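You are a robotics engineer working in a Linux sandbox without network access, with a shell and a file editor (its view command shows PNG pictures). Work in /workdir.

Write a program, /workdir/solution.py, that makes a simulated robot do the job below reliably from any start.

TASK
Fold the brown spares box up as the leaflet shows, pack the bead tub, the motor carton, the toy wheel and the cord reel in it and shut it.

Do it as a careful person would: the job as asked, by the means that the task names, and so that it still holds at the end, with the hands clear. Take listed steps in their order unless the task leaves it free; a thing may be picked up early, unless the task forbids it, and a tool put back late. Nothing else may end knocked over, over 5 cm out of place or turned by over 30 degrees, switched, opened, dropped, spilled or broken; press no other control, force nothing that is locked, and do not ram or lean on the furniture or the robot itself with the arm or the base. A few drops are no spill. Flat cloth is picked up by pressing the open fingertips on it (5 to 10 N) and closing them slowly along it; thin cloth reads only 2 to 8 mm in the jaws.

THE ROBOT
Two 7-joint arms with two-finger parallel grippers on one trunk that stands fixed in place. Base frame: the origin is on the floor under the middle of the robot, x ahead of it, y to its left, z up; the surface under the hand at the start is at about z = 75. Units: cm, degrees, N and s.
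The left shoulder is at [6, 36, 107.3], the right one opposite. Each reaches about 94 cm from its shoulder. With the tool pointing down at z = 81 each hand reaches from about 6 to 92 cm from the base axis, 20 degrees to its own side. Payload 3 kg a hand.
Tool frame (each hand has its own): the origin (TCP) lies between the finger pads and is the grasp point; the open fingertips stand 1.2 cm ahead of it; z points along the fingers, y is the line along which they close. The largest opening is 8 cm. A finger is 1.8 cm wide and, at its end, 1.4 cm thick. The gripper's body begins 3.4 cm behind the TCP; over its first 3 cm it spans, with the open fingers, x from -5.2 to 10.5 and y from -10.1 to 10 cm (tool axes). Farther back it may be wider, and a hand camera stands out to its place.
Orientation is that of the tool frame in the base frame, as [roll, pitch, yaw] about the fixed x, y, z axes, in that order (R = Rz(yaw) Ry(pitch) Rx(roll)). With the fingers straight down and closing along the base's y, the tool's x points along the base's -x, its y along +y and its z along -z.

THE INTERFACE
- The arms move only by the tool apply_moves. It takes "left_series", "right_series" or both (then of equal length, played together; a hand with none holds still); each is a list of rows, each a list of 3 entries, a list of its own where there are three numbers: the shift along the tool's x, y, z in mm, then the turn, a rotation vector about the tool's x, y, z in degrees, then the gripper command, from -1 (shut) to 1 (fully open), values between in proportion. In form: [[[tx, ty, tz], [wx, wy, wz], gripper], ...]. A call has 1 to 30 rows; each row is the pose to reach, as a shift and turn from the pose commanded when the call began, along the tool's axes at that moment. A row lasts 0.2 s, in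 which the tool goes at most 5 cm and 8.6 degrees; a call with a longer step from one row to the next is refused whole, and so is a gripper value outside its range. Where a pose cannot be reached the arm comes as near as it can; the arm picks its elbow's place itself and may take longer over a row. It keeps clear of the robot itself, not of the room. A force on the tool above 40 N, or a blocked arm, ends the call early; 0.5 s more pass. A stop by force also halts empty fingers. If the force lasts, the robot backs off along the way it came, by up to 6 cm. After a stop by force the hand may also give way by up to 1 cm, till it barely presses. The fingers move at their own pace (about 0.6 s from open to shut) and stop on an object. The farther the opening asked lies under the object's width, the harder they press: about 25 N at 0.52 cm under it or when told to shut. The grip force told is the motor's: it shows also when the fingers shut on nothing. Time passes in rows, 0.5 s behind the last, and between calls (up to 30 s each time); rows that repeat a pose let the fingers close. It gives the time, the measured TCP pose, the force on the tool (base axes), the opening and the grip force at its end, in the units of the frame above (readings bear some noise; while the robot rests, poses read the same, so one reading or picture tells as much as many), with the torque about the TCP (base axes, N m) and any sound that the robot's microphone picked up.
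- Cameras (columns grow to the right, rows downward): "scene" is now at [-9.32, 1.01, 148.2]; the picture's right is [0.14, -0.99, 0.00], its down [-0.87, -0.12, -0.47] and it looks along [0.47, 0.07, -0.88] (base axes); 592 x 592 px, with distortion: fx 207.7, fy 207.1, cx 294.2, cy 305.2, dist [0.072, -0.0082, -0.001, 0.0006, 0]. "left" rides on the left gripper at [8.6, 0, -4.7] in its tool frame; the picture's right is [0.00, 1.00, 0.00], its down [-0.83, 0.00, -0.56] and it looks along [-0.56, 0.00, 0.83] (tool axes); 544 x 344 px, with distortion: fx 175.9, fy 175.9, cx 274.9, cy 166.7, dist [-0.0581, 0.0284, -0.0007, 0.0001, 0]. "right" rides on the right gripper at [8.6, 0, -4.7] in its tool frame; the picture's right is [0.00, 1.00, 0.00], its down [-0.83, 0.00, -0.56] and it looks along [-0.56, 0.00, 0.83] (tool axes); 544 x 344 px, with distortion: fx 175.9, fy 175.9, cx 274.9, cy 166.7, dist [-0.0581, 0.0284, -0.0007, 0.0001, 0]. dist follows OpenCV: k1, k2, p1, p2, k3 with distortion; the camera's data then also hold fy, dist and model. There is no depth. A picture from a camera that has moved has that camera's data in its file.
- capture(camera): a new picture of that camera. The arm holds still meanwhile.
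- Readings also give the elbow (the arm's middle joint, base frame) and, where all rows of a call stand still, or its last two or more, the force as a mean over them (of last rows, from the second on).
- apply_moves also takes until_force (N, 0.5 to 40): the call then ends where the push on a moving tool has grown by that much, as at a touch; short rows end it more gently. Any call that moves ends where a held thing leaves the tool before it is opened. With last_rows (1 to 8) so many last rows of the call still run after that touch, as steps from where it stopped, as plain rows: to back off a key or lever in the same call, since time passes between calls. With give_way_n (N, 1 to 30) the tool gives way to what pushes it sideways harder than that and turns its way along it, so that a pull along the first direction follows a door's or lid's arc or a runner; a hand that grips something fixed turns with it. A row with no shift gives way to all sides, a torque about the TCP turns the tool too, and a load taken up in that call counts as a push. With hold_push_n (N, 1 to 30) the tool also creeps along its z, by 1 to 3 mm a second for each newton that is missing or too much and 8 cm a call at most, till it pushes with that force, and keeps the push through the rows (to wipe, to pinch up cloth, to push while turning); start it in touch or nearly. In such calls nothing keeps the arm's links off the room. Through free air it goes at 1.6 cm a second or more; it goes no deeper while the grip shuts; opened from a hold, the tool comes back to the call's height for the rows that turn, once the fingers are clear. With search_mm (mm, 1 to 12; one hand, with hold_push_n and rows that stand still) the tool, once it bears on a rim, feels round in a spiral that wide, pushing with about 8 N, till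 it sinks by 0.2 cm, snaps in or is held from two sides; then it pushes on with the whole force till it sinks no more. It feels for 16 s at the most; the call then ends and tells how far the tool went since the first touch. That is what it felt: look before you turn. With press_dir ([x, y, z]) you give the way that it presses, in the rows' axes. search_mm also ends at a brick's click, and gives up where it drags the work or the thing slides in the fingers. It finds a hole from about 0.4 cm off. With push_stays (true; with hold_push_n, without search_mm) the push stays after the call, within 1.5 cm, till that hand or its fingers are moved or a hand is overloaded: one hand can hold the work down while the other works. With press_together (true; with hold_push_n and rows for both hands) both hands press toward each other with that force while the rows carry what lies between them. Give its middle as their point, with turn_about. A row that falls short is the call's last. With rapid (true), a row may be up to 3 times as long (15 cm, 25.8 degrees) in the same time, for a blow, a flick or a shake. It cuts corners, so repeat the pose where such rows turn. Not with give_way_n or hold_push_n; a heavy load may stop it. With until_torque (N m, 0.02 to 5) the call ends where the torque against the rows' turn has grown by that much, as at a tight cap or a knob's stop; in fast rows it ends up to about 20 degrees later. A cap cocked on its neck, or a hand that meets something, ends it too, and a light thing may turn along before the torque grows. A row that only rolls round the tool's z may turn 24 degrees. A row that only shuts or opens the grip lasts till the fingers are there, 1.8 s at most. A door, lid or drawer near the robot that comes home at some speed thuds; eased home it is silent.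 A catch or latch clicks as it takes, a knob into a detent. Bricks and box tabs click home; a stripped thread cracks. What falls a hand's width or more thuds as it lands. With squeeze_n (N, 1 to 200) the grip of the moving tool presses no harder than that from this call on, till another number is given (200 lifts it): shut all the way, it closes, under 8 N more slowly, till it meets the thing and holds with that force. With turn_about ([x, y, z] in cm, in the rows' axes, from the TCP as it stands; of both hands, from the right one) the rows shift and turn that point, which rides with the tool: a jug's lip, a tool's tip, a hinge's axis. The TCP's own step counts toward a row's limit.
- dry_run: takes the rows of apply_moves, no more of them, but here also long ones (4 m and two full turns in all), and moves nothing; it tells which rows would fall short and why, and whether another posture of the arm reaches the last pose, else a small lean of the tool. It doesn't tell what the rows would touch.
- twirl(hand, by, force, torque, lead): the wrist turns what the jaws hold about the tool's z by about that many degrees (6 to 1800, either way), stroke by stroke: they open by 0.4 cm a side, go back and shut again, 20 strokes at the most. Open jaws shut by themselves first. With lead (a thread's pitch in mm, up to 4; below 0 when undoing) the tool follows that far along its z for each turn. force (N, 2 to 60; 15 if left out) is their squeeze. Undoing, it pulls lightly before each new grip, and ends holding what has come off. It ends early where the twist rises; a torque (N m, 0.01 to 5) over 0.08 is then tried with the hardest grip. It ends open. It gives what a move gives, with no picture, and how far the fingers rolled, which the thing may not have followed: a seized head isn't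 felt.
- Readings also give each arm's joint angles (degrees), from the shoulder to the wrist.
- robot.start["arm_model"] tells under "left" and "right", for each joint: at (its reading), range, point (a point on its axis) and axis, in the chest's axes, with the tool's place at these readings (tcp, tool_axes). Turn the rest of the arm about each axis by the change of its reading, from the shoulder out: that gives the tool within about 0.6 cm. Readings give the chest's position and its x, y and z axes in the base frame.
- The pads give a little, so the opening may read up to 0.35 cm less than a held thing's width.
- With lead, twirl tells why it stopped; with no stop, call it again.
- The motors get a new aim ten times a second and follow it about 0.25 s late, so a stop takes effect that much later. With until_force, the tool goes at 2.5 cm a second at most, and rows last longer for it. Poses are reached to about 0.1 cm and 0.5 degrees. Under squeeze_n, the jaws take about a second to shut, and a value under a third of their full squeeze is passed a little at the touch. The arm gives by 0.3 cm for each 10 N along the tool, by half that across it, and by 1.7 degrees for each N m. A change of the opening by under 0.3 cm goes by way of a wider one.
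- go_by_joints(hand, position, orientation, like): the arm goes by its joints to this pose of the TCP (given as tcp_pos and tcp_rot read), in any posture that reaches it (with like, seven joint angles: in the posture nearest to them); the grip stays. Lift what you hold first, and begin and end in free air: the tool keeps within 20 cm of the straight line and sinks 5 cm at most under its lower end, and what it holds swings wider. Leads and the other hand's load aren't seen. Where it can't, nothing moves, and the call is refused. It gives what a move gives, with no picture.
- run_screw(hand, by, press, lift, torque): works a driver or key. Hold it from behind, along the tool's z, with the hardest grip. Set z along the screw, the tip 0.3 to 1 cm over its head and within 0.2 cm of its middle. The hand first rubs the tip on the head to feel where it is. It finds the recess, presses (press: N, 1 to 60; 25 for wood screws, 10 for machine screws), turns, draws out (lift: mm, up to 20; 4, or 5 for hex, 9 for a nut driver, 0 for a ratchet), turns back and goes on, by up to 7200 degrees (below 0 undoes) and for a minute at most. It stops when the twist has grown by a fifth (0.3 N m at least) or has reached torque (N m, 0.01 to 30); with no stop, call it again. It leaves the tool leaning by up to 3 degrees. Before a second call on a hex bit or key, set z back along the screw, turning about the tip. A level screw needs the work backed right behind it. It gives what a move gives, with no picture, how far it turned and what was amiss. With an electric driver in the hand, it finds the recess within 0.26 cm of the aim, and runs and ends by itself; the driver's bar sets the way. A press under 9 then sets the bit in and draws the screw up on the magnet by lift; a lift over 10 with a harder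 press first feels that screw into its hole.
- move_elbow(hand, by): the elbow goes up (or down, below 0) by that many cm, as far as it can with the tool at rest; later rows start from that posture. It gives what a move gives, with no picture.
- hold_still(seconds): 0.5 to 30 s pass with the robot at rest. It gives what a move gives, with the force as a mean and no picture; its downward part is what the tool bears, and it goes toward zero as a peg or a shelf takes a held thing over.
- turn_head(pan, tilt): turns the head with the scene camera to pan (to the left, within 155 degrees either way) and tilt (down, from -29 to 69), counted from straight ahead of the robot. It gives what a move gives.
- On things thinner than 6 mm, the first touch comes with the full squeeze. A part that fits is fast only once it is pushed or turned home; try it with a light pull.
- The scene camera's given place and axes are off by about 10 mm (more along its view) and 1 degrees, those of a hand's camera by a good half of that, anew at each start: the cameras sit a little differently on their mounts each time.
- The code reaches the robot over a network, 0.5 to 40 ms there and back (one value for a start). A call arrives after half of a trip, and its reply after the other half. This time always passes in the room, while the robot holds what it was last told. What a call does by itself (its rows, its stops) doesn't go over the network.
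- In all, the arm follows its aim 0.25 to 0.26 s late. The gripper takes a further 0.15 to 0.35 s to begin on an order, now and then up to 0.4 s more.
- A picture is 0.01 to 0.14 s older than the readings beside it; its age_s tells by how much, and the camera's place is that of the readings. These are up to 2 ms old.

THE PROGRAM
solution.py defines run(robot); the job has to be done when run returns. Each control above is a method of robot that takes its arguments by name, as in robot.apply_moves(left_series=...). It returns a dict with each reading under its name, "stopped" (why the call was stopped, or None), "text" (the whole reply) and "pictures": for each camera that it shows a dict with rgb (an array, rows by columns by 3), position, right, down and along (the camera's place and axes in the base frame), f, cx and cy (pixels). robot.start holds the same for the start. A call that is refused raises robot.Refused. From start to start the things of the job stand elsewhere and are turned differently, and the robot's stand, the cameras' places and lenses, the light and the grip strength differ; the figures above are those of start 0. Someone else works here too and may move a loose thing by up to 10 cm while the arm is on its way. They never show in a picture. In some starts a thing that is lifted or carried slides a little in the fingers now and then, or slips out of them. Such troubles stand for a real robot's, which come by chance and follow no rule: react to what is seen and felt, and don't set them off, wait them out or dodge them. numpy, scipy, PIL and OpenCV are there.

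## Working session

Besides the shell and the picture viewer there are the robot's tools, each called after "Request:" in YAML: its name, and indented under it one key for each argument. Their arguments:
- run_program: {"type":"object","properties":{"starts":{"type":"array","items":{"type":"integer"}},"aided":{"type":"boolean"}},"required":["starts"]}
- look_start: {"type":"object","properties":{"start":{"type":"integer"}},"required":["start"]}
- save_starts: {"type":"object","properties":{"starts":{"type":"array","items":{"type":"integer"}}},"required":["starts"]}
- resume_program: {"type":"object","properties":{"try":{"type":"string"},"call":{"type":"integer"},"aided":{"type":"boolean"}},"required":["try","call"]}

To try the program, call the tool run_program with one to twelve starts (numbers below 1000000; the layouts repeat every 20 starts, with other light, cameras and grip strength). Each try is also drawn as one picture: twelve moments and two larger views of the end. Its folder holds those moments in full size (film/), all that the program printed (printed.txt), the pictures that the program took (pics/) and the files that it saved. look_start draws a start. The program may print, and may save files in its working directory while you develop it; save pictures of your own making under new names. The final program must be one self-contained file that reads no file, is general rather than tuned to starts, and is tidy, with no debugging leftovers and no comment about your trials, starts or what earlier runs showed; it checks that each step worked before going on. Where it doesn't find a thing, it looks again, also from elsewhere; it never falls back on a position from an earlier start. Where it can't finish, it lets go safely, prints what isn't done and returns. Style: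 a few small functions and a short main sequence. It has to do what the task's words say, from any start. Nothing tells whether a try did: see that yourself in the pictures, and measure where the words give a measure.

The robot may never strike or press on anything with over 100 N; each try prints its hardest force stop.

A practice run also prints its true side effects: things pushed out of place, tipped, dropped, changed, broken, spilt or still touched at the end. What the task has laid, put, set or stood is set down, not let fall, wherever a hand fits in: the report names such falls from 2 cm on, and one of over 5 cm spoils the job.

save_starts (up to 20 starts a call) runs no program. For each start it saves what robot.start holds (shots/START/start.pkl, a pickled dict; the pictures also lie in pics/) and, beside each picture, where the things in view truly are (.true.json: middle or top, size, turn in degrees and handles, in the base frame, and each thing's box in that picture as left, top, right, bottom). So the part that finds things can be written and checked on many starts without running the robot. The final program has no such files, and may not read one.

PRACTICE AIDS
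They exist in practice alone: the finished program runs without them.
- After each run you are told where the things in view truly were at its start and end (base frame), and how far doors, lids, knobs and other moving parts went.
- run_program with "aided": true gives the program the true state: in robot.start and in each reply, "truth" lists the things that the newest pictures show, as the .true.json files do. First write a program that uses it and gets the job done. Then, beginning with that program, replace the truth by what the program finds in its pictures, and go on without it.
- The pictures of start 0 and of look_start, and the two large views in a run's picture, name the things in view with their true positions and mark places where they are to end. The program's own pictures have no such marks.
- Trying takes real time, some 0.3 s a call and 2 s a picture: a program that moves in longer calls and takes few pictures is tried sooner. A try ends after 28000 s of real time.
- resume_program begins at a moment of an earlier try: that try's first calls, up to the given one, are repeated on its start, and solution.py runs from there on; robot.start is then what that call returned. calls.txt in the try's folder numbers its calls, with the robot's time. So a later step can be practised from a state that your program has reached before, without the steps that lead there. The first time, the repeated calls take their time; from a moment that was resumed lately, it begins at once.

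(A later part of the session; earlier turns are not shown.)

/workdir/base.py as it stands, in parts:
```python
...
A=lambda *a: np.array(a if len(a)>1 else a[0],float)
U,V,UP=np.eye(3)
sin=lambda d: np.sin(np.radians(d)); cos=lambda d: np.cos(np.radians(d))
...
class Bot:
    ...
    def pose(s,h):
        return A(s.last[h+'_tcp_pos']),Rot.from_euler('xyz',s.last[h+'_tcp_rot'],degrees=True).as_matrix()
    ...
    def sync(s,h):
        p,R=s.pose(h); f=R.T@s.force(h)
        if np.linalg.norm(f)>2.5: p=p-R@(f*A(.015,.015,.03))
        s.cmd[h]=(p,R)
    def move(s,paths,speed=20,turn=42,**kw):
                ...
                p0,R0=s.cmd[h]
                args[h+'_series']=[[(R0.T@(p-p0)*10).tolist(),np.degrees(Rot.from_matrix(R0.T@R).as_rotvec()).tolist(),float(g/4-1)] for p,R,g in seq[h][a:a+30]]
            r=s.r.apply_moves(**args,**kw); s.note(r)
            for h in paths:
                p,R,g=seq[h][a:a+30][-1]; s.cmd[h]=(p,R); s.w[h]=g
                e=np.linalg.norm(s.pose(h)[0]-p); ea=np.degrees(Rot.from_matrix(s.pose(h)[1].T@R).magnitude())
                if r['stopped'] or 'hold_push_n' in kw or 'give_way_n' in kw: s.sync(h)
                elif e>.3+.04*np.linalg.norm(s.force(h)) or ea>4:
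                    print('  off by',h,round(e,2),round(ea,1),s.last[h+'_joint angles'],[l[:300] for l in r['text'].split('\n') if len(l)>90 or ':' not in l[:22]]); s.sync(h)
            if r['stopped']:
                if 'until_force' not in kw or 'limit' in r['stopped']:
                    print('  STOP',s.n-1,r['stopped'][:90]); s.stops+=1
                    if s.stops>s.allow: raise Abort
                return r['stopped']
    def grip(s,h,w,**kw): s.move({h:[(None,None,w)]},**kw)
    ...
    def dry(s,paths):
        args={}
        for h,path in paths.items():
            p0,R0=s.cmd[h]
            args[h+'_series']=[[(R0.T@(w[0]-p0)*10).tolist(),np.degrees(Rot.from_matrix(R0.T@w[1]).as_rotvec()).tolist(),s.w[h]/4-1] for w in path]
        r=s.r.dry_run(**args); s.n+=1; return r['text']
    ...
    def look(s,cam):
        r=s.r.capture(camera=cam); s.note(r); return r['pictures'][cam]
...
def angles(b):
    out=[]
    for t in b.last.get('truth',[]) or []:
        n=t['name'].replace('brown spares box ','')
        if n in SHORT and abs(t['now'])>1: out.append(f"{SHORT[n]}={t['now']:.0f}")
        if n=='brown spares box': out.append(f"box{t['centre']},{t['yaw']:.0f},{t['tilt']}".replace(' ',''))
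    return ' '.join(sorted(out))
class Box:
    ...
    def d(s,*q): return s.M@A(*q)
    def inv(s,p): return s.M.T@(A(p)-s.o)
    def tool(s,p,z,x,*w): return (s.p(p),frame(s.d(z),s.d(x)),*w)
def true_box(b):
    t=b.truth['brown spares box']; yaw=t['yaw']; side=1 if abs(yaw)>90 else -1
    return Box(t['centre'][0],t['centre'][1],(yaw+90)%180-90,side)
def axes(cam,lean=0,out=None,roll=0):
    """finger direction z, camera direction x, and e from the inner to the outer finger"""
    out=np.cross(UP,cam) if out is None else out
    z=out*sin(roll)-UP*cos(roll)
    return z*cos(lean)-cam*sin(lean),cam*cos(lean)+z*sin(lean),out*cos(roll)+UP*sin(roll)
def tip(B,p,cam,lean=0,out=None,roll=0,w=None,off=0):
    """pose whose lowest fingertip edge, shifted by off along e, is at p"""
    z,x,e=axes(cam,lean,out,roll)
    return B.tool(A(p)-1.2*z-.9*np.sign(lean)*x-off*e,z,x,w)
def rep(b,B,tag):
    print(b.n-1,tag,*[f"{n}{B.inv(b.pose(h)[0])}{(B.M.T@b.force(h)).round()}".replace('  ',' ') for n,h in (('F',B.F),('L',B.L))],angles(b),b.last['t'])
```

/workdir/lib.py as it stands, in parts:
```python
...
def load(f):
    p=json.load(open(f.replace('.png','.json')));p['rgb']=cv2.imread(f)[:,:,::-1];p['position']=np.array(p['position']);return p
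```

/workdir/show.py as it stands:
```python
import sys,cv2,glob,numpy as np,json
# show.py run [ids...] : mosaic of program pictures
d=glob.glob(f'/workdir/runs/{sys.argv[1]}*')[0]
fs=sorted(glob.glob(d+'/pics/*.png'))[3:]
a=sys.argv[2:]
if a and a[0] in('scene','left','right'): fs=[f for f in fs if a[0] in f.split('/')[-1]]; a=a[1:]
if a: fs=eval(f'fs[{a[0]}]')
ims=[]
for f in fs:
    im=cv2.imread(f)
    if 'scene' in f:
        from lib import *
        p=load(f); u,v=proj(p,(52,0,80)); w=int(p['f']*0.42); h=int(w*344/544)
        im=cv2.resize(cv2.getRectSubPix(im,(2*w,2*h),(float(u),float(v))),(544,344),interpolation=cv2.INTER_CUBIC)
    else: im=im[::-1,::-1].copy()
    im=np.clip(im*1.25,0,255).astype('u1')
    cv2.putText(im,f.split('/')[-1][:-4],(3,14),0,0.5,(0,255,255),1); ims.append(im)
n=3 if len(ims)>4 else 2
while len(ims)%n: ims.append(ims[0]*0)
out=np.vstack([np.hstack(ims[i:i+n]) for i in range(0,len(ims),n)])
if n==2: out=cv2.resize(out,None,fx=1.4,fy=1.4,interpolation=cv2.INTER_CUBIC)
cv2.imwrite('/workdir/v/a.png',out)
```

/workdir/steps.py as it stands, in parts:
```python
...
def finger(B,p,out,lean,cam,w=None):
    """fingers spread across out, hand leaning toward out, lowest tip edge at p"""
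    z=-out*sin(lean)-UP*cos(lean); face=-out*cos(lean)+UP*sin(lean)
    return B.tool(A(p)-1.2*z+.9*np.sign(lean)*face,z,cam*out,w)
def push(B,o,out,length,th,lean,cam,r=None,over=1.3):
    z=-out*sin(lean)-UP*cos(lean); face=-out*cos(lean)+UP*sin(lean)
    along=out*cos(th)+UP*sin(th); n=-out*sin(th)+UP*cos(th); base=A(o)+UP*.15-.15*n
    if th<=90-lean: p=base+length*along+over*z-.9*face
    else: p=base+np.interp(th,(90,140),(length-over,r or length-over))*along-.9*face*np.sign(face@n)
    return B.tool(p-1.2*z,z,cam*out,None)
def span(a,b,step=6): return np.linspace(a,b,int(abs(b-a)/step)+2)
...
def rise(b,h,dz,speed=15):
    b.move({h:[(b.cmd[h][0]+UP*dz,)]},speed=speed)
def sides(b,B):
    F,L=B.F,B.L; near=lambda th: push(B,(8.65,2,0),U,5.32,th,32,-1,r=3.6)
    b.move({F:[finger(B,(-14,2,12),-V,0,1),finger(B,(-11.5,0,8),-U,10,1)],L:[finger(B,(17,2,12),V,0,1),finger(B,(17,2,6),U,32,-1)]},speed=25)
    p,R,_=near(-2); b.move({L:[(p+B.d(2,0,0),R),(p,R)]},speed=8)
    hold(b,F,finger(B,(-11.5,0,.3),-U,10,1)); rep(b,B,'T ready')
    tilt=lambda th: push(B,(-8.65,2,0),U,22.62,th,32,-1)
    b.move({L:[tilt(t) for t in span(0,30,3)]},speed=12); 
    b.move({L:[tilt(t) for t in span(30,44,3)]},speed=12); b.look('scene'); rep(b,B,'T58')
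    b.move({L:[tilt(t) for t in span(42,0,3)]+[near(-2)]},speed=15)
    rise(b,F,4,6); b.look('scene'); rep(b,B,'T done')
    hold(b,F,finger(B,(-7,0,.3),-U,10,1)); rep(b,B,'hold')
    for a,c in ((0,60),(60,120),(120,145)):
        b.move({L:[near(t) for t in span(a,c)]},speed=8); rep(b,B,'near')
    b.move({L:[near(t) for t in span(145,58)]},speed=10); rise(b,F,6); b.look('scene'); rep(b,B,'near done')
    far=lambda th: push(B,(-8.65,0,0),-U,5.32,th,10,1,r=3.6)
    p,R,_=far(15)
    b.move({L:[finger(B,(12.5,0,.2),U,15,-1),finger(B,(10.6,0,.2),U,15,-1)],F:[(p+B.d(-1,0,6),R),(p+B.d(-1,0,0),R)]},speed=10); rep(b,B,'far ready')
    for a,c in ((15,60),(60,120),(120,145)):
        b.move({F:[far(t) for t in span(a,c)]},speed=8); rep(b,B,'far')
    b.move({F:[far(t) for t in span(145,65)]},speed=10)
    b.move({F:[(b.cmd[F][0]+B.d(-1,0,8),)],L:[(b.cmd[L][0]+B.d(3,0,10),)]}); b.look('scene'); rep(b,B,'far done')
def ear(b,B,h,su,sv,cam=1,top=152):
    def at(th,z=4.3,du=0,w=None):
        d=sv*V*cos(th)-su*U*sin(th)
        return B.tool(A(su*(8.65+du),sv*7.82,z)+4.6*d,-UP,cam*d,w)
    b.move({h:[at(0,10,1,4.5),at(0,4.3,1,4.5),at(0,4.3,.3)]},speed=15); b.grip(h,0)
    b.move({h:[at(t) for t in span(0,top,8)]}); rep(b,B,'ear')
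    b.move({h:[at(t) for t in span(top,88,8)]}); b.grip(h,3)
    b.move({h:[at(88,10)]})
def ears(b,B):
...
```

Request:
resume_program:
  try: "027_start19"
  call: 33
  aided: true

```text
start 19: the program ran to its end; ended at 129 s after 34 calls; force stops 0; side effects: none; picture: runs/028_start19/film.png
truly, at the start (base frame, cm): brown spares box middle [43.0, 5.1, 75.1], turned 178.0 degrees; bead tub middle [36.4, 36.9, 76.3], turned -175.0 degrees; brown spares box inside top [43.0, 4.9, 75.3], turned 178.0 degrees; motor carton middle [49.3, 29.8, 76.3], turned 25.0 degrees; toy wheel middle [61.5, -30.0, 76.0], turned -68.0 degrees; cord reel middle [35.8, -35.2, 76.3], turned -31.0 degrees; brown spares box left lid wing middle [52.6, -16.7, 75.1], turned to 0.0 degrees (shut 90.0, open 0.0); brown spares box lid flap middle [42.1, -25.9, 75.1], turned to 0.0 degrees (shut 90.0, open 0.0); leaflet middle [73.6, 10.3, 88.3], turned -100.0 degrees; brown spares box left front ear middle [54.5, 15.5, 75.1], turned to -0.0 degrees (shut 90.0, open 0.0); brown spares box lid middle [42.4, -16.1, 75.1], turned to 0.0 degrees (shut 90.0, open 0.0); brown spares box inner wall middle [43.4, 21.8, 75.1], turned to -0.0 degrees (shut 90.0, open 0.0); brown spares box left back ear middle [54.0, -6.0, 75.1], turned to 0.0 degrees (shut 90.0, open 0.0); brown spares box wall top middle [43.3, 18.9, 75.1], turned to -0.0 degrees (shut 90.0, open 0.0); brown spares box front wall middle [43.3, 15.9, 75.1], turned to -0.0 degrees (shut 90.0, open 0.0); brown spares box back wall middle [42.7, -5.8, 75.1], turned to -0.0 degrees (shut 90.0, open 0.0)
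truly, at the end (base frame, cm): brown spares box middle [36.4, 4.8, 75.2], turned -179.0 degrees; bead tub middle [36.4, 36.9, 76.3], turned -175.0 degrees; brown spares box inside top [36.4, 4.6, 75.3], turned -179.0 degrees; toy wheel middle [61.5, -30.0, 76.0], turned -68.0 degrees; cord reel middle [35.8, -35.2, 76.3], turned -31.0 degrees; brown spares box right back ear middle [26.9, -6.2, 77.6], turned to -1.4 degrees (shut 90.0, open 0.0); brown spares box back wall middle [36.6, -6.1, 75.1], turned to 0.1 degrees (shut 90.0, open 0.0); brown spares box right side middle [26.7, 4.5, 77.6], turned to 66.9 degrees (shut 90.0, open 0.0); brown spares box inner wall middle [36.0, 21.5, 75.2], turned to 0.3 degrees (shut 90.0, open 0.0); brown spares box wall top middle [36.1, 18.6, 75.2], turned to -0.1 degrees (shut 90.0, open 0.0); brown spares box front wall middle [36.1, 15.6, 75.2], turned to -0.2 degrees (shut 90.0, open 0.0); brown spares box left back ear middle [43.3, -3.5, 78.6], turned to 78.3 degrees (shut 90.0, open 0.0); brown spares box left front ear middle [43.0, 13.4, 78.6], turned to 77.2 degrees (shut 90.0, open 0.0); brown spares box right front ear middle [29.1, 13.0, 78.7], turned to 77.5 degrees (shut 90.0, open 0.0); brown spares box left side middle [45.9, 5.0, 77.7], turned to 71.1 degrees (shut 90.0, open 0.0); brown spares box lid middle [36.8, -16.4, 75.1], turned to 0.0 degrees (shut 90.0, open 0.0)
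truly, parts that move: brown spares box left lid wing turns from 90 (shut) to 0 (open) degrees: 0 at the start, 0 to 1.3 on the way, 1.3 at the end; brown spares box lid flap turns from 90 (shut) to 0 (open) degrees: 0 at the start, 0 to 0.1 on the way, 0.1 at the end; brown spares box left front ear turns from 90 (shut) to 0 (open) degrees: -0 at the start, -1.9 to 149.5 on the way, 77.2 at the end; brown spares box lid turns from 90 (shut) to 0 (open) degrees: 0 at the start, 0 to 0.7 on the way, 0 at the end; brown spares box inner wall turns from 90 (shut) to 0 (open) degrees: -0 at the start, -0 to 0.3 on the way, 0.3 at the end; brown spares box left back ear turns from 90 (shut) to 0 (open) degrees: 0 at the start, -1.9 to 150.5 on the way, 78.3 at the end; brown spares box wall top turns from 90 (shut) to 0 (open) degrees: -0 at the start, -0.2 to -0 on the way, -0.1 at the end; brown spares box front wall turns from 90 (shut) to 0 (open) degrees: -0 at the start, -0.2 to 1.5 on the way, -0.2 at the end
6 ear F[ 6.4 -3.8 4.4][-0. 3. 0.] L[-0.1 19.9 1.5][ 2. -1. 14.] LW=1 RFE=151 RS=90 box[36.2,4.9,75.2],-179,0 76.9
12 ear F[-6.4 -3.9 4.3][ 3. -7. 2.] L[-0.2 19.9 1.5][ 0. 1. 12.] LBE=-1 LFE=150 LS=89 LW=1 box[36.3,4.9,75.1],-179,0 91.2
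17 front ears F[ -0. -17.  10.2][ 1. 0. -0.] L[-0.1 19.9 1.5][ 0. 0. 13.] LBE=-1 LFE=77 LW=1 RFE=78 box[36.3,4.8,75.2],-179,0 99.0
23 ear F[ -0. -17.  1.5][ 1. 0. 14.] L[-6.5 3.7 4.3][3. 1. 3.] LBE=150 LFE=77 LS=89 LW=1 RFE=78 RS=69 box[36.4,4.7,75.1],-179,0 112.1
  off by right 12.65 73.2 [18.5, 10.4, 24.8, 146.2, -9.8, 24.4, 34.0] 
  off by right 3.44 44.1 [-2.8, 26.9, 46.6, 145.1, -52.5, 24.9, -108.5] 
29 ear F[ -0. -17.  1.5][ 1. -0. 15.] L[4.3 6.4 4.3][-0. -0. 0.] LBE=78 LFE=77 LS=71 RBE=-1 RFE=78 RS=67 box[36.4,4.7,75.2],-179,0 124.8
  off by right 1.58 19.7 [-2.8, 26.9, 46.6, 145.1, -52.5, 24.8, -108.4] 
  off by right 5.86 19.7 [-2.8, 26.9, 46.6, 145.1, -52.5, 24.8, -108.4] 
34 ears F[ -0. -17.  9.2][-1. -0. 0.] L[4.3 6.4 4.3][-1. 0. -0.] LBE=78 LFE=77 LS=71 RBE=-1 RFE=78 RS=67 box[36.4,4.8,75.2],-179,0 129.0
```

```bash
cd /workdir; tail -12 runs/028_start19/calls.txt; python3 - <<'E'
s=open('base.py').read()
s=s.replace("r['text'].split('t: ')[0][:260]","[l[:300] for l in r['text'].split('\\n') if len(l)>90 or ':' not in l[:22]]")
open('base.py','w').write(s)
E
cat > m.py <<'E'
def main(robot):
    b=Bot(robot); b.allow=1; B=true_box(b)
    print(b.last['right_joint angles'],B.inv(b.pose('right')[0]))
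    path=[B.tool((8.65,12.4,10),-UP,V)]
    print(b.dry({'right':path}))
    b.move({'right':path}); print(b.last['text'])
E
cat base.py steps.py m.py > solution.py
```

```text
56 112.1 s apply_moves
57 114.6 s apply_moves
58 115.7 s apply_moves
59 116.7 s apply_moves
60 117.8 s apply_moves
61 119.4 s apply_moves
62 124.8 s apply_moves
63 125.5 s apply_moves
64 126.7 s apply_moves
65 127.4 s apply_moves
66 129.0 s apply_moves
67 129.1 s capture
```

Request:
resume_program:
  try: "028_start19"
  call: 59
  aided: true

```text
start 19: the program ran to its end; ended at 119 s after 2 calls; force stops 0; side effects: spares inner is still touched; picture: runs/029_start19/film.png
truly, at the start (base frame, cm): brown spares box middle [43.0, 5.1, 75.1], turned 178.0 degrees; bead tub middle [36.4, 36.9, 76.3], turned -175.0 degrees; brown spares box inside top [43.0, 4.9, 75.3], turned 178.0 degrees; motor carton middle [49.3, 29.8, 76.3], turned 25.0 degrees; toy wheel middle [61.5, -30.0, 76.0], turned -68.0 degrees; cord reel middle [35.8, -35.2, 76.3], turned -31.0 degrees; brown spares box left lid wing middle [52.6, -16.7, 75.1], turned to 0.0 degrees (shut 90.0, open 0.0); brown spares box lid flap middle [42.1, -25.9, 75.1], turned to 0.0 degrees (shut 90.0, open 0.0); leaflet middle [73.6, 10.3, 88.3], turned -100.0 degrees; brown spares box left front ear middle [54.5, 15.5, 75.1], turned to -0.0 degrees (shut 90.0, open 0.0); brown spares box lid middle [42.4, -16.1, 75.1], turned to 0.0 degrees (shut 90.0, open 0.0); brown spares box inner wall middle [43.4, 21.8, 75.1], turned to -0.0 degrees (shut 90.0, open 0.0); brown spares box left back ear middle [54.0, -6.0, 75.1], turned to 0.0 degrees (shut 90.0, open 0.0); brown spares box wall top middle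 [43.3, 18.9, 75.1], turned to -0.0 degrees (shut 90.0, open 0.0); brown spares box front wall middle [43.3, 15.9, 75.1], turned to -0.0 degrees (shut 90.0, open 0.0); brown spares box back wall middle [42.7, -5.8, 75.1], turned to -0.0 degrees (shut 90.0, open 0.0)
truly, at the end (base frame, cm): brown spares box middle [36.4, 4.7, 75.2], turned -179.0 degrees; bead tub middle [36.4, 36.9, 76.3], turned -175.0 degrees; brown spares box inside top [36.4, 4.6, 75.3], turned -179.0 degrees; motor carton middle [49.3, 29.8, 76.3], turned 25.0 degrees; toy wheel middle [61.5, -30.0, 76.0], turned -68.0 degrees; cord reel middle [35.8, -35.2, 76.3], turned -31.0 degrees; brown spares box inner wall middle [36.0, 21.5, 75.1], turned to 0.3 degrees (shut 90.0, open 0.0); brown spares box wall top middle [36.1, 18.6, 75.1], turned to -0.1 degrees (shut 90.0, open 0.0); brown spares box front wall middle [36.1, 15.6, 75.2], turned to -0.2 degrees (shut 90.0, open 0.0); brown spares box right back ear middle [27.0, -6.2, 77.6], turned to -0.9 degrees (shut 90.0, open 0.0); brown spares box left front ear middle [43.0, 13.4, 78.6], turned to 77.2 degrees (shut 90.0, open 0.0); brown spares box right front ear middle [29.3, 13.0, 78.7], turned to 77.5 degrees (shut 90.0, open 0.0); brown spares box back wall middle [36.6, -6.1, 75.2], turned to 0.1 degrees (shut 90.0, open 0.0); brown spares box right lid wing middle [26.6, -16.9, 75.2], turned to 0.2 degrees (shut 90.0, open 0.0); brown spares box right side middle [26.8, 4.5, 77.6], turned to 68.8 degrees (shut 90.0, open 0.0); brown spares box lid middle [36.9, -16.4, 75.2], turned to -0.0 degrees (shut 90.0, open 0.0)
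truly, parts that move: brown spares box left lid wing turns from 90 (shut) to 0 (open) degrees: 0 at the start, 0 to 1.3 on the way, 1.3 at the end; brown spares box lid flap turns from 90 (shut) to 0 (open) degrees: 0 at the start, 0 to 0.1 on the way, 0.1 at the end; brown spares box left front ear turns from 90 (shut) to 0 (open) degrees: -0 at the start, -1.1 to 149.5 on the way, 77.2 at the end; brown spares box lid turns from 90 (shut) to 0 (open) degrees: 0 at the start, 0 to 0.7 on the way, -0 at the end; brown spares box inner wall turns from 90 (shut) to 0 (open) degrees: -0 at the start, -0 to 0.3 on the way, 0.3 at the end; brown spares box left back ear turns from 90 (shut) to 0 (open) degrees: 0 at the start, -1.1 to 150.5 on the way, 78.3 at the end; brown spares box wall top turns from 90 (shut) to 0 (open) degrees: -0 at the start, -0.2 to -0 on the way, -0.1 at the end; brown spares box front wall turns from 90 (shut) to 0 (open) degrees: -0 at the start, -0.2 to 0.2 on the way, -0.2 at the end
[20.6, 12.9, 21.6, 142.0, -10.2, 26.2, 47.8] [-4.   7.9 10. ]
every row is in reach
t: 119.4
left_tcp_pos: [36.03, 21.76, 76.5]
left_tcp_rot: [180.0, 0.0, 91.1]
left_ft_force: [0.0, 0.6, 15.4]
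left_wrist_torque: [-0.01, 0.17, 0.02]
left_width: 7.96
left_gripper_force: 0.0
left_joint angles: [-101.4, -22.6, 143.5, 157.4, 73.4, 13.8, -117.5]
left_elbow: [14.43, 19.22, 133.79]
right_tcp_pos: [27.95, -7.81, 84.97]
right_tcp_rot: [180.0, 0.1, -88.9]
right_ft_force: [1.1, -0.5, 0.4]
right_wrist_torque: [-0.01, 0.01, -0.02]
right_width: 2.95
right_gripper_force: 0.1
right_joint angles: [17.9, -3.6, 35.8, 163.9, 6.5, 19.0, -43.5]
right_elbow: [9.24, -29.92, 139.39]
right joints allow a turn about the tool's z of: [200.0, -160.0]
chest position: [0.01, -0.03, 107.28]
chest axes: [[1.0, 0.0, 0.0001], [0.0, 1.0, 0.0001], [-0.0001, -0.0001, 1.0]]
head pan, tilt: [-1.4, 54.5]
```

```bash
cd /workdir; cat > m.py <<'E'
def main(robot):
    b=Bot(robot); b.allow=1; B=true_box(b)
    path=[B.tool((9.65,12.42,10),-UP,V,4.5),B.tool((9.65,12.42,4.3),-UP,V,4.5),B.tool((8.95,12.42,4.3),-UP,V,4.5)]
    print(b.dry({'right':path}))
    b.move({'right':path},speed=15); print(b.last['text'][:60],'...',b.last['text'][-420:], b.last['stopped'])
    for k in range(3):
        p,R=b.cmd['right']
        print(b.dry({'right':[B.tool((9.65+k,12.42,10),-UP,V)]}))
    path=[B.tool(A(8.65,7.82,4.3)+4.6*(V*cos(t)-U*sin(t)),-UP,V*cos(t)-U*sin(t)) for t in span(0,152,8)]
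    print(b.dry({'right':path}))
E
cat base.py steps.py m.py > solution.py
```

```text
(no output)
```

Request:
resume_program:
  try: "028_start19"
  call: 59
  aided: true

```text
start 19: the program ran to its end; ended at 120 s after 6 calls; force stops 0; side effects: spares inner is still touched; picture: runs/030_start19/film.png
truly, at the start (base frame, cm): brown spares box middle [43.0, 5.1, 75.1], turned 178.0 degrees; bead tub middle [36.4, 36.9, 76.3], turned -175.0 degrees; brown spares box inside top [43.0, 4.9, 75.3], turned 178.0 degrees; motor carton middle [49.3, 29.8, 76.3], turned 25.0 degrees; toy wheel middle [61.5, -30.0, 76.0], turned -68.0 degrees; cord reel middle [35.8, -35.2, 76.3], turned -31.0 degrees; brown spares box left lid wing middle [52.6, -16.7, 75.1], turned to 0.0 degrees (shut 90.0, open 0.0); brown spares box lid flap middle [42.1, -25.9, 75.1], turned to 0.0 degrees (shut 90.0, open 0.0); leaflet middle [73.6, 10.3, 88.3], turned -100.0 degrees; brown spares box left front ear middle [54.5, 15.5, 75.1], turned to -0.0 degrees (shut 90.0, open 0.0); brown spares box lid middle [42.4, -16.1, 75.1], turned to 0.0 degrees (shut 90.0, open 0.0); brown spares box inner wall middle [43.4, 21.8, 75.1], turned to -0.0 degrees (shut 90.0, open 0.0); brown spares box left back ear middle [54.0, -6.0, 75.1], turned to 0.0 degrees (shut 90.0, open 0.0); brown spares box wall top middle [43.3, 18.9, 75.1], turned to -0.0 degrees (shut 90.0, open 0.0); brown spares box front wall middle [43.3, 15.9, 75.1], turned to -0.0 degrees (shut 90.0, open 0.0); brown spares box back wall middle [42.7, -5.8, 75.1], turned to -0.0 degrees (shut 90.0, open 0.0)
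truly, at the end (base frame, cm): brown spares box middle [36.4, 4.7, 75.2], turned -179.0 degrees; bead tub middle [36.4, 36.9, 76.3], turned -175.0 degrees; brown spares box inside top [36.4, 4.6, 75.3], turned -179.0 degrees; toy wheel middle [61.5, -30.0, 76.0], turned -68.0 degrees; cord reel middle [35.8, -35.2, 76.3], turned -31.0 degrees; brown spares box inner wall middle [36.0, 21.5, 75.1], turned to 0.3 degrees (shut 90.0, open 0.0); brown spares box right back ear middle [27.0, -6.2, 77.6], turned to -0.9 degrees (shut 90.0, open 0.0); brown spares box wall top middle [36.1, 18.6, 75.1], turned to -0.1 degrees (shut 90.0, open 0.0); brown spares box front wall middle [36.1, 15.6, 75.2], turned to -0.2 degrees (shut 90.0, open 0.0); brown spares box right lid wing middle [26.6, -16.9, 75.2], turned to 0.2 degrees (shut 90.0, open 0.0); brown spares box back wall middle [36.6, -6.1, 75.2], turned to 0.1 degrees (shut 90.0, open 0.0); brown spares box left front ear middle [43.0, 13.4, 78.6], turned to 77.2 degrees (shut 90.0, open 0.0); brown spares box right front ear middle [29.3, 13.0, 78.7], turned to 77.5 degrees (shut 90.0, open 0.0); brown spares box right side middle [26.8, 4.5, 77.6], turned to 68.8 degrees (shut 90.0, open 0.0); brown spares box lid middle [36.9, -16.4, 75.1], turned to -0.0 degrees (shut 90.0, open 0.0); brown spares box left back ear middle [43.4, -3.5, 78.6], turned to 78.3 degrees (shut 90.0, open 0.0)
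truly, parts that move: brown spares box left lid wing turns from 90 (shut) to 0 (open) degrees: 0 at the start, 0 to 0 on the way, 0 at the end; brown spares box lid flap turns from 90 (shut) to 0 (open) degrees: 0 at the start, 0 to 0 on the way, 0 at the end; brown spares box left front ear turns from 90 (shut) to 0 (open) degrees: -0 at the start, -0 to 77.2 on the way, 77.2 at the end; brown spares box lid turns from 90 (shut) to 0 (open) degrees: 0 at the start, 0 to 0 on the way, -0 at the end; brown spares box inner wall turns from 90 (shut) to 0 (open) degrees: -0 at the start, -0 to 0.3 on the way, 0.3 at the end; brown spares box left back ear turns from 90 (shut) to 0 (open) degrees: 0 at the start, 0 to 78.3 on the way, 78.3 at the end; brown spares box wall top turns from 90 (shut) to 0 (open) degrees: -0 at the start, -0.1 to -0 on the way, -0.1 at the end; brown spares box front wall turns from 90 (shut) to 0 (open) degrees: -0 at the start, -0.2 to -0 on the way, -0.2 at the end
right hand would fall short: row 1 (row 1: the arm would meet the other arm; short by 11.9 cm and 73.0 degrees; another posture of the arm reaches the last pose)
t: 120.0
left_tcp_pos: [36.03, 21.76, 76.5]
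left_tcp_rot: [1 ... _force: [-0.1, 0.1, -0.1]
right_wrist_torque: [-0.02, 0.03, 0.01]
right_width: 4.47
right_gripper_force: 0.1
right_joint angles: [21.4, 11.4, 23.7, 161.3, -28.6, 9.6, -18.1]
right_elbow: [17.37, -27.88, 136.86]
right joints allow a turn about the tool's z of: [210.0, -220.0]
chest position: [-0.0, -0.04, 107.28]
chest axes: [[1.0, 0.0, 0.0002], [0.0, 1.0, 0.0002], [-0.0002, -0.0002, 1.0]]
head pan, tilt: [-1.4, 54.5] None
every row is in reach
every row is in reach
every row is in reach
right hand would fall short: row 16, 17, 18, 19, 20, 21 (row 16: the arm would meet the other arm; short by 0.4 cm and 5.0 degrees; another posture of the arm reaches the last pose)
```

```bash
cd /workdir; python3 - <<'E'
import json,numpy as np,glob
E=json.load(open('edges.json'));P=json.load(open('poses.json'))
for s in range(20):
    T={}
    for f in glob.glob(f'shots/{s}/pics/*.true.json'):
        for t in json.load(open(f))['things']: T[t['name']]=t
    e=E[str(s)] if isinstance(E,dict) else E[s]
    e=e if np.isscalar(e) else e[0]
    L=T.get('leaflet'); o=''
    if L:
        a=np.radians(L['yaw']); ax=np.array([np.cos(a),np.sin(a)]); n=np.array([-ax[1],ax[0]]); n*=np.sign(n[0])
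        c=np.array(L['centre'][:2])-n*L['size'][1]/2
        p,q=c+ax*21,c-ax*21
        o=f"foot ({p[0]-e:.0f},{p[1]:.0f})-({q[0]-e:.0f},{q[1]:.0f})"
    it=' '.join(f"{k[:4]}({T[k]['centre'][0]-e:.0f},{T[k]['centre'][1]:.0f})" for k in('bead tub','motor carton','toy wheel','cord reel') if k in T)
    x,y,yaw=P[str(s)]
    print(s,f"edge {e:.0f} box({x-e:.0f},{y:.0f},{(yaw+90)%180-90:.0f},{'R' if abs(yaw)>90 else 'L'})",o,it)
E
```

```text
0 edge -0 box(47,7,33,R)  bead(52,44) moto(51,33) toy (58,-34) cord(36,-24)
1 edge -0 box(59,3,13,R)  bead(57,37) moto(52,29) toy (57,-36) cord(44,-15)
2 edge 0 box(47,5,10,R) foot (64,-11)-(65,31) bead(47,42) moto(33,36) toy (37,-36) cord(55,-36)
3 edge -0 box(52,3,12,R) foot (78,-24)-(78,18) bead(42,30) moto(64,31) toy (42,-34) cord(57,-48)
4 edge -0 box(58,-7,-18,R)  bead(66,34) moto(60,22) toy (57,-47) cord(72,-31)
5 edge 0 box(50,-4,18,R)  bead(48,19) moto(47,26) toy (50,-48) cord(44,-39)
6 edge -0 box(55,-4,1,L)  bead(41,32) moto(53,42) toy (65,-50) cord(43,-38)
7 edge -0 box(67,11,-29,R)  bead(56,40) moto(68,36) toy (68,-34) cord(74,-25)
8 edge -0 box(50,-1,18,R)  bead(47,37) moto(53,29) toy (63,-49) cord(62,-38)
9 edge -0 box(55,-4,-19,L)  bead(78,32) moto(59,34) toy (63,-55) cord(54,-44)
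10 edge 0 box(58,3,9,R)  bead(46,29) moto(57,36) toy (44,-29) cord(62,-39)
11 edge 0 box(56,-7,-18,L)  bead(56,40) moto(46,26) toy (50,-43) cord(39,-24)
12 edge -0 box(50,8,-5,R) foot (72,-26)-(69,16) bead(48,40) moto(36,42) toy (45,-33) cord(37,-27)
13 edge 0 box(65,4,16,R)  bead(60,42) moto(69,38) toy (70,-40) cord(53,-33)
14 edge -0 box(53,9,-46,R)  bead(44,42) moto(53,38) toy (41,-27) cord(64,-30)
15 edge -0 box(56,-1,-12,L)  bead(44,36) moto(63,41) toy (56,-29) cord(65,-25)
16 edge 0 box(63,2,-13,R)  bead(50,25) moto(78,32) toy (70,-42) cord(61,-36)
17 edge 0 box(46,17,-11,R) foot (69,-12)-(67,30) bead(36,41) moto(50,48) toy (42,-41) cord(45,-24)
18 edge -0 box(62,16,-48,R)  bead(65,44) moto(55,48) toy (60,-25) cord(52,-35)
19 edge 0 box(43,5,-2,R) foot (60,-9)-(68,33) bead(36,37) moto(49,30) toy (61,-30) cord(36,-35)
```

```bash
cd /workdir; python3 - <<'E'
s=open('steps.py').read()
a=s.index("    far=lambda th"); c=s.index("def ear(")
s=s[:a]+'''    far=lambda th: push(B,(-8.65,0,0),-U,5.32,th,10,-1,r=3.6,over=np.interp(th,(12,25),(.7,1.3)))
    p,R,_=far(12)
    b.move({L:[finger(B,(17,2,8),U,10,-1),finger(B,(17,5,10),V,0,1),finger(B,(14,3,8),U,18,1)],F:[finger(B,(-10,-2,10),-U,0,1),finger(B,(-14,-4,10),-V,0,1),(p+B.d(-1,0,8),R)]},speed=25)
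    b.move({L:[finger(B,(13.5,3,.3),U,18,1),finger(B,(9.2,3,.3),U,18,1)],F:[(p+B.d(-1,0,0),R)]*2},speed=10); rep(b,B,'far ready')
    for a,c in ((12,60),(60,145)):
        b.move({F:[far(t) for t in span(a,c)]},speed=8); rep(b,B,'far')
    b.move({F:[far(t) for t in span(145,65)]},speed=10)
    b.move({F:[(b.cmd[F][0]+B.d(-1,-4,12),)]})
    b.move({L:[finger(B,(9.2-out,3,.3),U,18,1)]},speed=6)
    b.move({L:[(b.cmd[L][0]+B.d(3,0,0),),(b.cmd[L][0]+B.d(4,3,10),)]}); b.look('scene'); rep(b,B,'far done')
'''+s[c:]
s=s.replace("def sides(b,B):","def sides(b,B,out):")
s=s.replace("    for a,c in ((0,60),(60,120),(120,145)):","    for a,c in ((0,145),):")
s+='''
def front_up(b,B):
    F,L=B.F,B.L
    grab=lambda du,z,w=None: B.tool((8.65+du,2,z),-UP,V,w)
    def lifter(th,u=4,over=1.3):
        z,x,e=axes(U,0,-V,-24)
        return tip(B,A(u,-8.15-11.05*cos(th),.15+11.05*sin(th))+over*z,U,0,-V,-24,0,-1.4)
    low=lambda v,z=0: tip(B,(4,v,.3+z),U,0,-V,-24,0,1.4)
    b.move({L:[grab(1,10,4.5),grab(1,2.8,4.5),grab(.3,2.8)],F:[low(-24,8),low(-24),low(-24)]},speed=15); b.grip(L,0)
    b.move({L:[grab(0,9)]},speed=8); b.look('scene'); rep(b,B,'lifted')
    b.move({F:[low(-20.8)]},speed=6); rep(b,B,'under')
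    b.move({F:[lifter(20),lifter(25)],L:[grab(0,6),grab(0,2.6)]},speed=5); rep(b,B,'down')
    b.move({F:[lifter(t) for t in span(25,90)]},speed=10); b.look('scene'); rep(b,B,'up')
    b.move({F:[lifter(t) for t in span(90,30)]},speed=12)
    b.move({F:[(b.cmd[F][0]+B.d(0,-3,0),)]})
    b.grip(L,4.5); b.move({L:[grab(1,10)]}); b.look('scene'); rep(b,B,'front creased')
'''
open('steps.py','w').write(s)
s=open('base.py').read()
s=s.replace("angles(b),b.last['t'])","angles(b),b.last['t'],*([b.last[h+'_joint angles'] for h in (B.F,B.L)] if j else []))").replace("def rep(b,B,tag):","def rep(b,B,tag,j=0):")
s=s.replace("[l[:300] for l in r['text'].split('\\n') if len(l)>90 or ':' not in l[:22]]); s.sync(h)","''); s.sync(h); print(s.dry({h:[(p,R)]})); s.stops+=1\n            if s.stops>s.allow: raise Abort")
open('base.py','w').write(s)
E
grep -n "off by" -A4 base.py; sed -i "s/rep(b,B,'ear')/rep(b,B,'ear',1)/; s/rep(b,B,'far ready')/rep(b,B,'far ready',1)/" steps.py
cat > m.py <<'E'
def main(robot):
    b=Bot(robot); b.allow=1; B=true_box(b)
    sides(b,B,7); B=true_box(b)
    ears(b,B); B=true_box(b)
    front_up(b,B)
E
cat base.py steps.py m.py > solution.py
```

```text
56:                    print('  off by',h,round(e,2),round(ea,1),s.last[h+'_joint angles'],''); s.sync(h); print(s.dry({h:[(p,R)]})); s.stops+=1
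57-            if s.stops>s.allow: raise Abort
58-            if r['stopped']:
59-                if 'until_force' not in kw or 'limit' in r['stopped']:
60-                    print('  STOP',s.n-1,r['stopped'][:90]); s.stops+=1
```

Request:
resume_program:
  try: "024_start19"
  call: 8
  aided: true

```text
start 19: the program ran to its end; ended at 109 s after 47 calls; force stops 1, the hardest at 40 N; side effects: spares inner is still touched; spares left back ear is still touched; picture: runs/031_start19/film.png
truly, at the start (base frame, cm): brown spares box middle [43.0, 5.1, 75.1], turned 178.0 degrees; bead tub middle [36.4, 36.9, 76.3], turned -175.0 degrees; brown spares box inside top [43.0, 4.9, 75.3], turned 178.0 degrees; motor carton middle [49.3, 29.8, 76.3], turned 25.0 degrees; toy wheel middle [61.5, -30.0, 76.0], turned -68.0 degrees; cord reel middle [35.8, -35.2, 76.3], turned -31.0 degrees; brown spares box left lid wing middle [52.6, -16.7, 75.1], turned to 0.0 degrees (shut 90.0, open 0.0); brown spares box lid flap middle [42.1, -25.9, 75.1], turned to 0.0 degrees (shut 90.0, open 0.0); leaflet middle [73.6, 10.3, 88.3], turned -100.0 degrees; brown spares box left front ear middle [54.5, 15.5, 75.1], turned to -0.0 degrees (shut 90.0, open 0.0); brown spares box lid middle [42.4, -16.1, 75.1], turned to 0.0 degrees (shut 90.0, open 0.0); brown spares box inner wall middle [43.4, 21.8, 75.1], turned to -0.0 degrees (shut 90.0, open 0.0); brown spares box left back ear middle [54.0, -6.0, 75.1], turned to 0.0 degrees (shut 90.0, open 0.0); brown spares box wall top middle [43.3, 18.9, 75.1], turned to -0.0 degrees (shut 90.0, open 0.0); brown spares box front wall middle [43.3, 15.9, 75.1], turned to -0.0 degrees (shut 90.0,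 open 0.0); brown spares box back wall middle [42.7, -5.8, 75.1], turned to -0.0 degrees (shut 90.0, open 0.0)
truly, at the end (base frame, cm): brown spares box middle [45.7, 4.0, 75.5], turned -172.0 degrees; bead tub middle [36.4, 36.9, 76.3], turned -175.0 degrees; brown spares box inside top [45.7, 3.8, 75.6], turned -172.0 degrees; toy wheel middle [61.5, -30.0, 76.0], turned -68.0 degrees; cord reel middle [35.8, -35.2, 76.3], turned -31.0 degrees; brown spares box inner wall middle [43.3, 20.5, 75.2], turned to 3.9 degrees (shut 90.0, open 0.0); brown spares box left back ear middle [56.5, -5.5, 77.5], turned to -0.2 degrees (shut 90.0, open 0.0); brown spares box wall top middle [43.7, 17.6, 75.2], turned to 2.2 degrees (shut 90.0, open 0.0); brown spares box front wall middle [44.2, 14.7, 75.5], turned to -8.7 degrees (shut 90.0, open 0.0); brown spares box back wall middle [47.2, -6.8, 75.1], turned to 2.5 degrees (shut 90.0, open 0.0); brown spares box left lid wing middle [58.8, -15.9, 75.2], turned to 1.2 degrees (shut 90.0, open 0.0); brown spares box left front ear middle [51.2, 13.3, 79.2], turned to 74.4 degrees (shut 90.0, open 0.0); brown spares box lid middle [48.6, -17.0, 75.2], turned to -0.1 degrees (shut 90.0, open 0.0); brown spares box right front ear middle [37.6, 11.2, 79.3], turned to 77.2 degrees (shut 90.0, open 0.0); brown spares box left side middle [55.0, 5.2, 78.0], turned to 72.1 degrees (shut 90.0, open 0.0); brown spares box right back ear middle [37.7, -8.1, 77.5], turned to 0.7 degrees (shut 90.0, open 0.0)
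truly, parts that move: brown spares box left lid wing turns from 90 (shut) to 0 (open) degrees: 0 at the start, 0 to 1.3 on the way, 1.2 at the end; brown spares box lid flap turns from 90 (shut) to 0 (open) degrees: 0 at the start, 0 to 0.1 on the way, 0.1 at the end; brown spares box left front ear turns from 90 (shut) to 0 (open) degrees: -0 at the start, -6.9 to 145.6 on the way, 74.4 at the end; brown spares box lid turns from 90 (shut) to 0 (open) degrees: 0 at the start, -0.1 to 0.3 on the way, -0.1 at the end; brown spares box inner wall turns from 90 (shut) to 0 (open) degrees: -0 at the start, -0 to 3.9 on the way, 3.9 at the end; brown spares box left back ear turns from 90 (shut) to 0 (open) degrees: 0 at the start, -7 to 0.2 on the way, -0.2 at the end; brown spares box wall top turns from 90 (shut) to 0 (open) degrees: -0 at the start, -0 to 2.2 on the way, 2.2 at the end; brown spares box front wall turns from 90 (shut) to 0 (open) degrees: -0 at the start, -8.7 to 1.5 on the way, -8.7 at the end
4 T ready F[-10.7 -0.  1.6][ 6. -5. 19.] L[14.8 2. -0.8][-0. 0. -0.] box[36.0,4.8,75.1],-179,0 24.0
7 T58 F[-10.8 -0.  1.6][ 4. -3. 17.] L[ 8.5 2. 15.2][3. 1. 0.] BW=13 LS=41 RS=7 box[38.3,4.8,81.0],-179,42 28.7
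10 T done F[-10.8 -0.  4.9][-1. -0. 0.] L[14.7 2. -0.8][ 0. 0. -0.] LS=13 RS=1 box[36.0,4.8,75.1],-179,0 34.0
12 hold F[-6.3 -0.1 1.6][ 6. -5. 21.] L[14.8 2. -0.8][-0. 1. 0.] LS=13 RS=1 box[36.0,4.8,75.1],-179,0 36.5
13 near F[-6.7 -0.  1.6][-5. -2. 16.] L[7.3 1.9 3.1][ 2. -1. 6.] LS=13 RBE=-1 RFE=-2 RS=135 box[36.5,4.8,75.1],-179,0 42.3
16 near done F[-6.2 0.  6.9][-0. 0. -1.] L[12.3 2.  4. ][-1. -1. -0.] LS=13 RBE=-1 RFE=-1 RS=69 box[36.3,4.7,75.1],-179,0 47.0
18 far ready F[-16.  -0.  1.6][-6. 0. 0.] L[8.9 3. 1.7][5. 1. 1.] LS=14 RFE=-1 RS=76 box[37.2,4.7,75.2],-179,0 55.1 [19.8, 35.3, 12.6, 118.2, -3.9, 35.6, 35.2] [97.5, 26.9, -36.0, 149.3, -38.8, 0.7, 103.2]
19 far F[-12.7 -0.1  4.7][-7. -1. 5.] L[9. 3. 1.7][10. 0. 2.] LS=64 RFE=-1 RS=108 box[36.7,4.8,75.1],-179,0 57.6
20 far F[-7.5 -0.  4.1][-11. -2. 14.] L[8.8 3. 1.7][ 5. -0. -1.] LBE=-7 LFE=-7 LS=141 RFE=-1 RS=85 box[37.2,4.7,75.1],-179,0 61.4
25 far done F[-12.9 -4.  16.6][-0. -1. 0.] L[ 5.9 6. 11.6][-1. -0. -1.] LFE=-1 LS=74 RFE=-1 RS=69 box[44.7,4.9,75.2],-179,0 69.3
31 ear F[ 6.5 -3.8 4.4][-1. -0. 1.] L[-0. 19.9 1.5][ 1. -1. 10.] LW=1 RFE=150 RS=90 box[44.6,5.0,75.2],-179,0 82.2 [-12.1, 24.1, 43.4, 147.3, -49.8, 21.6, -163.8] [46.9, 24.0, -13.7, 144.7, 26.2, 13.0, -81.8]
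  STOP 36 stopped in row 1 (right hand): the force on the tool passed its limit at 40 N (the reading
37 ear F[-6.5 -3.7 4.3][ 0. -1. 1.] L[-0. 20.  1.5][1. 1. 0.] LFE=146 LS=90 LW=1 box[45.6,3.9,75.2],-173,0 96.0 [39.3, 26.2, -7.2, 130.8, 8.0, 23.5, 88.4] [47.0, 23.9, -13.8, 144.8, 25.8, 13.1, -81.7]
42 front ears F[ 0. -16.9 10.2][0. 0. 0.] L[-0. 20.  1.5][-0. -0. -0.] LFE=74 LW=1 box[45.7,3.9,75.2],-172,0 103.3
  off by right 1.82 2.3 [50.9, 29.3, -19.0, 124.4, 19.6, 27.0, -73.3] 
every row is in reach
aborted
```

```bash
cd /workdir; sed -n 38,50p runs/031_start19/calls.txt; ls runs/031_start19/film runs/031_start19/pics; python3 show.py 031 scene -3:
```

```text
38 77.4 s apply_moves
39 82.2 s apply_moves
40 84.7 s apply_moves
41 85.8 s apply_moves
42 86.8 s apply_moves
43 90.1 s apply_moves
44 91.3 s apply_moves
45 96.0 s apply_moves
46 98.5 s apply_moves
47 99.7 s apply_moves
48 100.6 s apply_moves
49 103.3 s apply_moves
50 103.4 s capture
runs/031_start19/film:
00_9s.png
01_19s.png
02_29s.png
03_34s.png
04_42s.png
05_53s.png
06_68s.png
07_76s.png
08_90s.png
09_96s.png
10_103s.png
11_109s.png

runs/031_start19/pics:
021_scene.json
021_scene.png
025_scene.json
025_scene.png
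032_scene.json
032_scene.png
044_scene.json
044_scene.png
066_scene.json
066_scene.png
```

View /workdir/runs/031_start19/film.png

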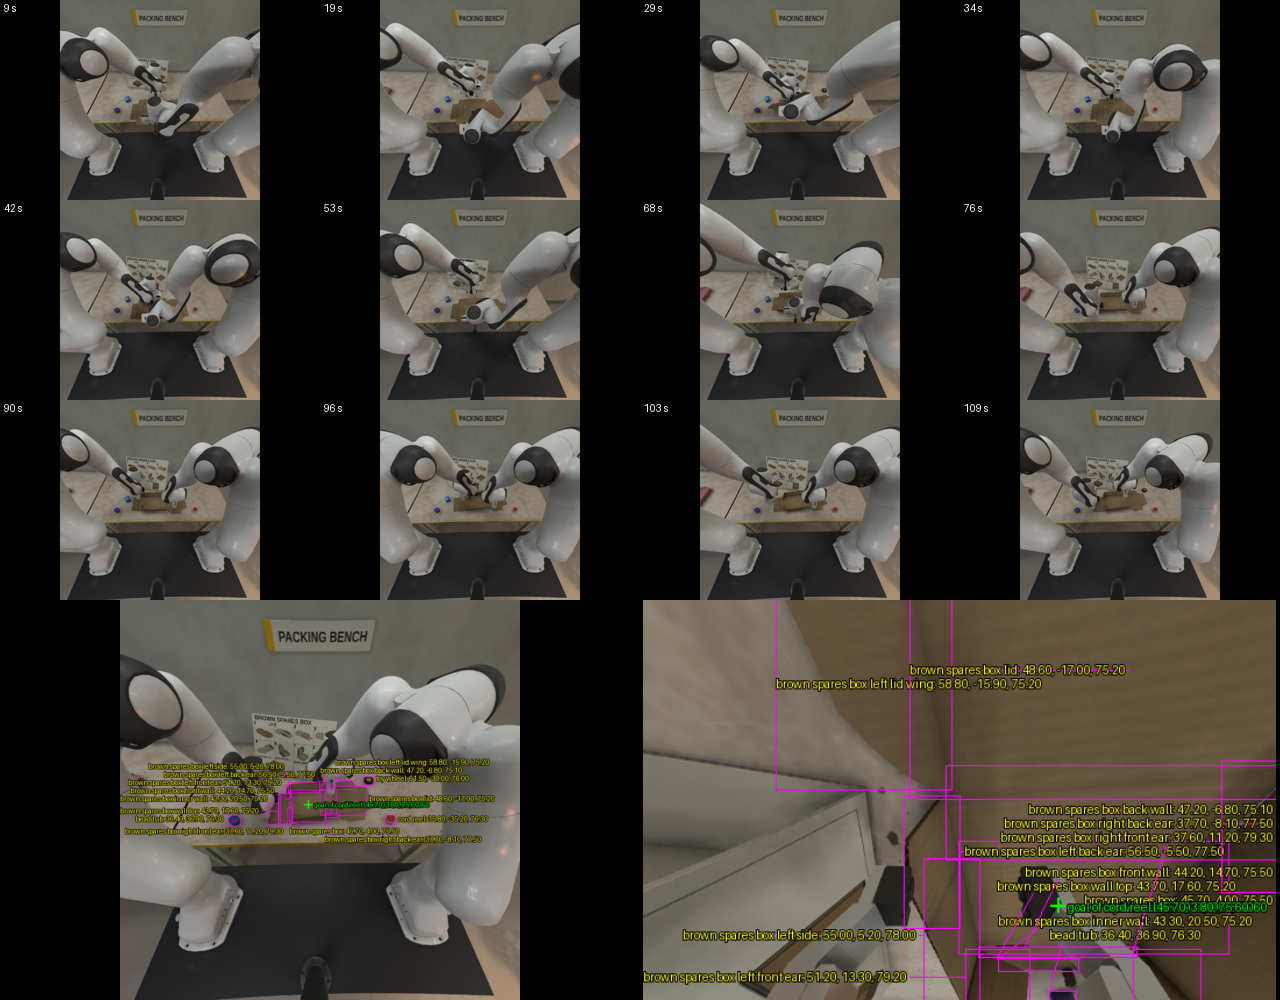

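```bash
cd /workdir; python3 - <<'E'
s=open('steps.py').read()
a=s.index("def ear("); c=s.index("def front_up(")
s=s[:a]+'''def locate(b):
    b.look('scene'); return true_box(b)
def ear(b,su,sv,top=154):
    B=locate(b); h,g=(B.F,B.L) if sv<0 else (B.L,B.F)
    def at(th,z=4.3,du=0,w=None):
        d=sv*V*cos(th)-su*U*sin(th)
        return B.tool(A(su*(8.65+du),sv*7.82,z)+4.6*d,-UP,d,w)
    rest=lambda z: finger(B,(0,20 if sv<0 else -17,z),-sv*V,0,1,8)
    b.move({h:[at(0,10,1,4.5),at(0,4.3,1,4.5),at(0,4.3,0)],g:[rest(max(.6,B.inv(b.cmd[g][0])[2]-1.2)),rest(.6),rest(.6)]},speed=15); b.grip(h,0)
    b.move({g:[rest(-.05)]},speed=3)
    b.move({h:[at(t) for t in span(0,top,8)]}); rep(b,B,'ear',1)
    b.move({h:[at(t) for t in span(top,88,8)]}); b.grip(h,3)
    b.move({h:[at(88,10)],g:[rest(.6)]})
def ears(b,B):
    F,L=B.F,B.L
    b.move({F:[finger(B,(0,-14,10),-V,0,1)],L:[finger(B,(0,20,8),V,0,1)]},speed=25)
    for su in (1,-1): ear(b,su,-1)
    b.move({F:[finger(B,(0,-17,9),-V,0,1,8)],L:[finger(B,(0,20,9),V,0,1)]})
    for su in (-1,1): ear(b,su,1)
    rise(b,F,8); b.look('scene'); rep(b,B,'ears')
'''+s[c:]
s=s.replace("finger(B,(13.5,3,.3),U,18,1),finger(B,(9.2,3,.3),U,18,1)","finger(B,(13.5,3,1.3),U,14,1),finger(B,(9.4,3,1.3),U,14,1)").replace("finger(B,(9.2-out,3,.3),U,18,1)","finger(B,(9.4-out,3,1.3),U,14,1)").replace("finger(B,(14,3,8),U,18,1)","finger(B,(14,3,8),U,14,1)")
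s=s.replace("rise(b,F,6); b.look('scene'); rep(b,B,'near done')","rise(b,F,6); B=locate(b); rep(b,B,'near done')")
open('steps.py','w').write(s)
E
cat base.py steps.py m.py > solution.py
```

```text
(no output)
```

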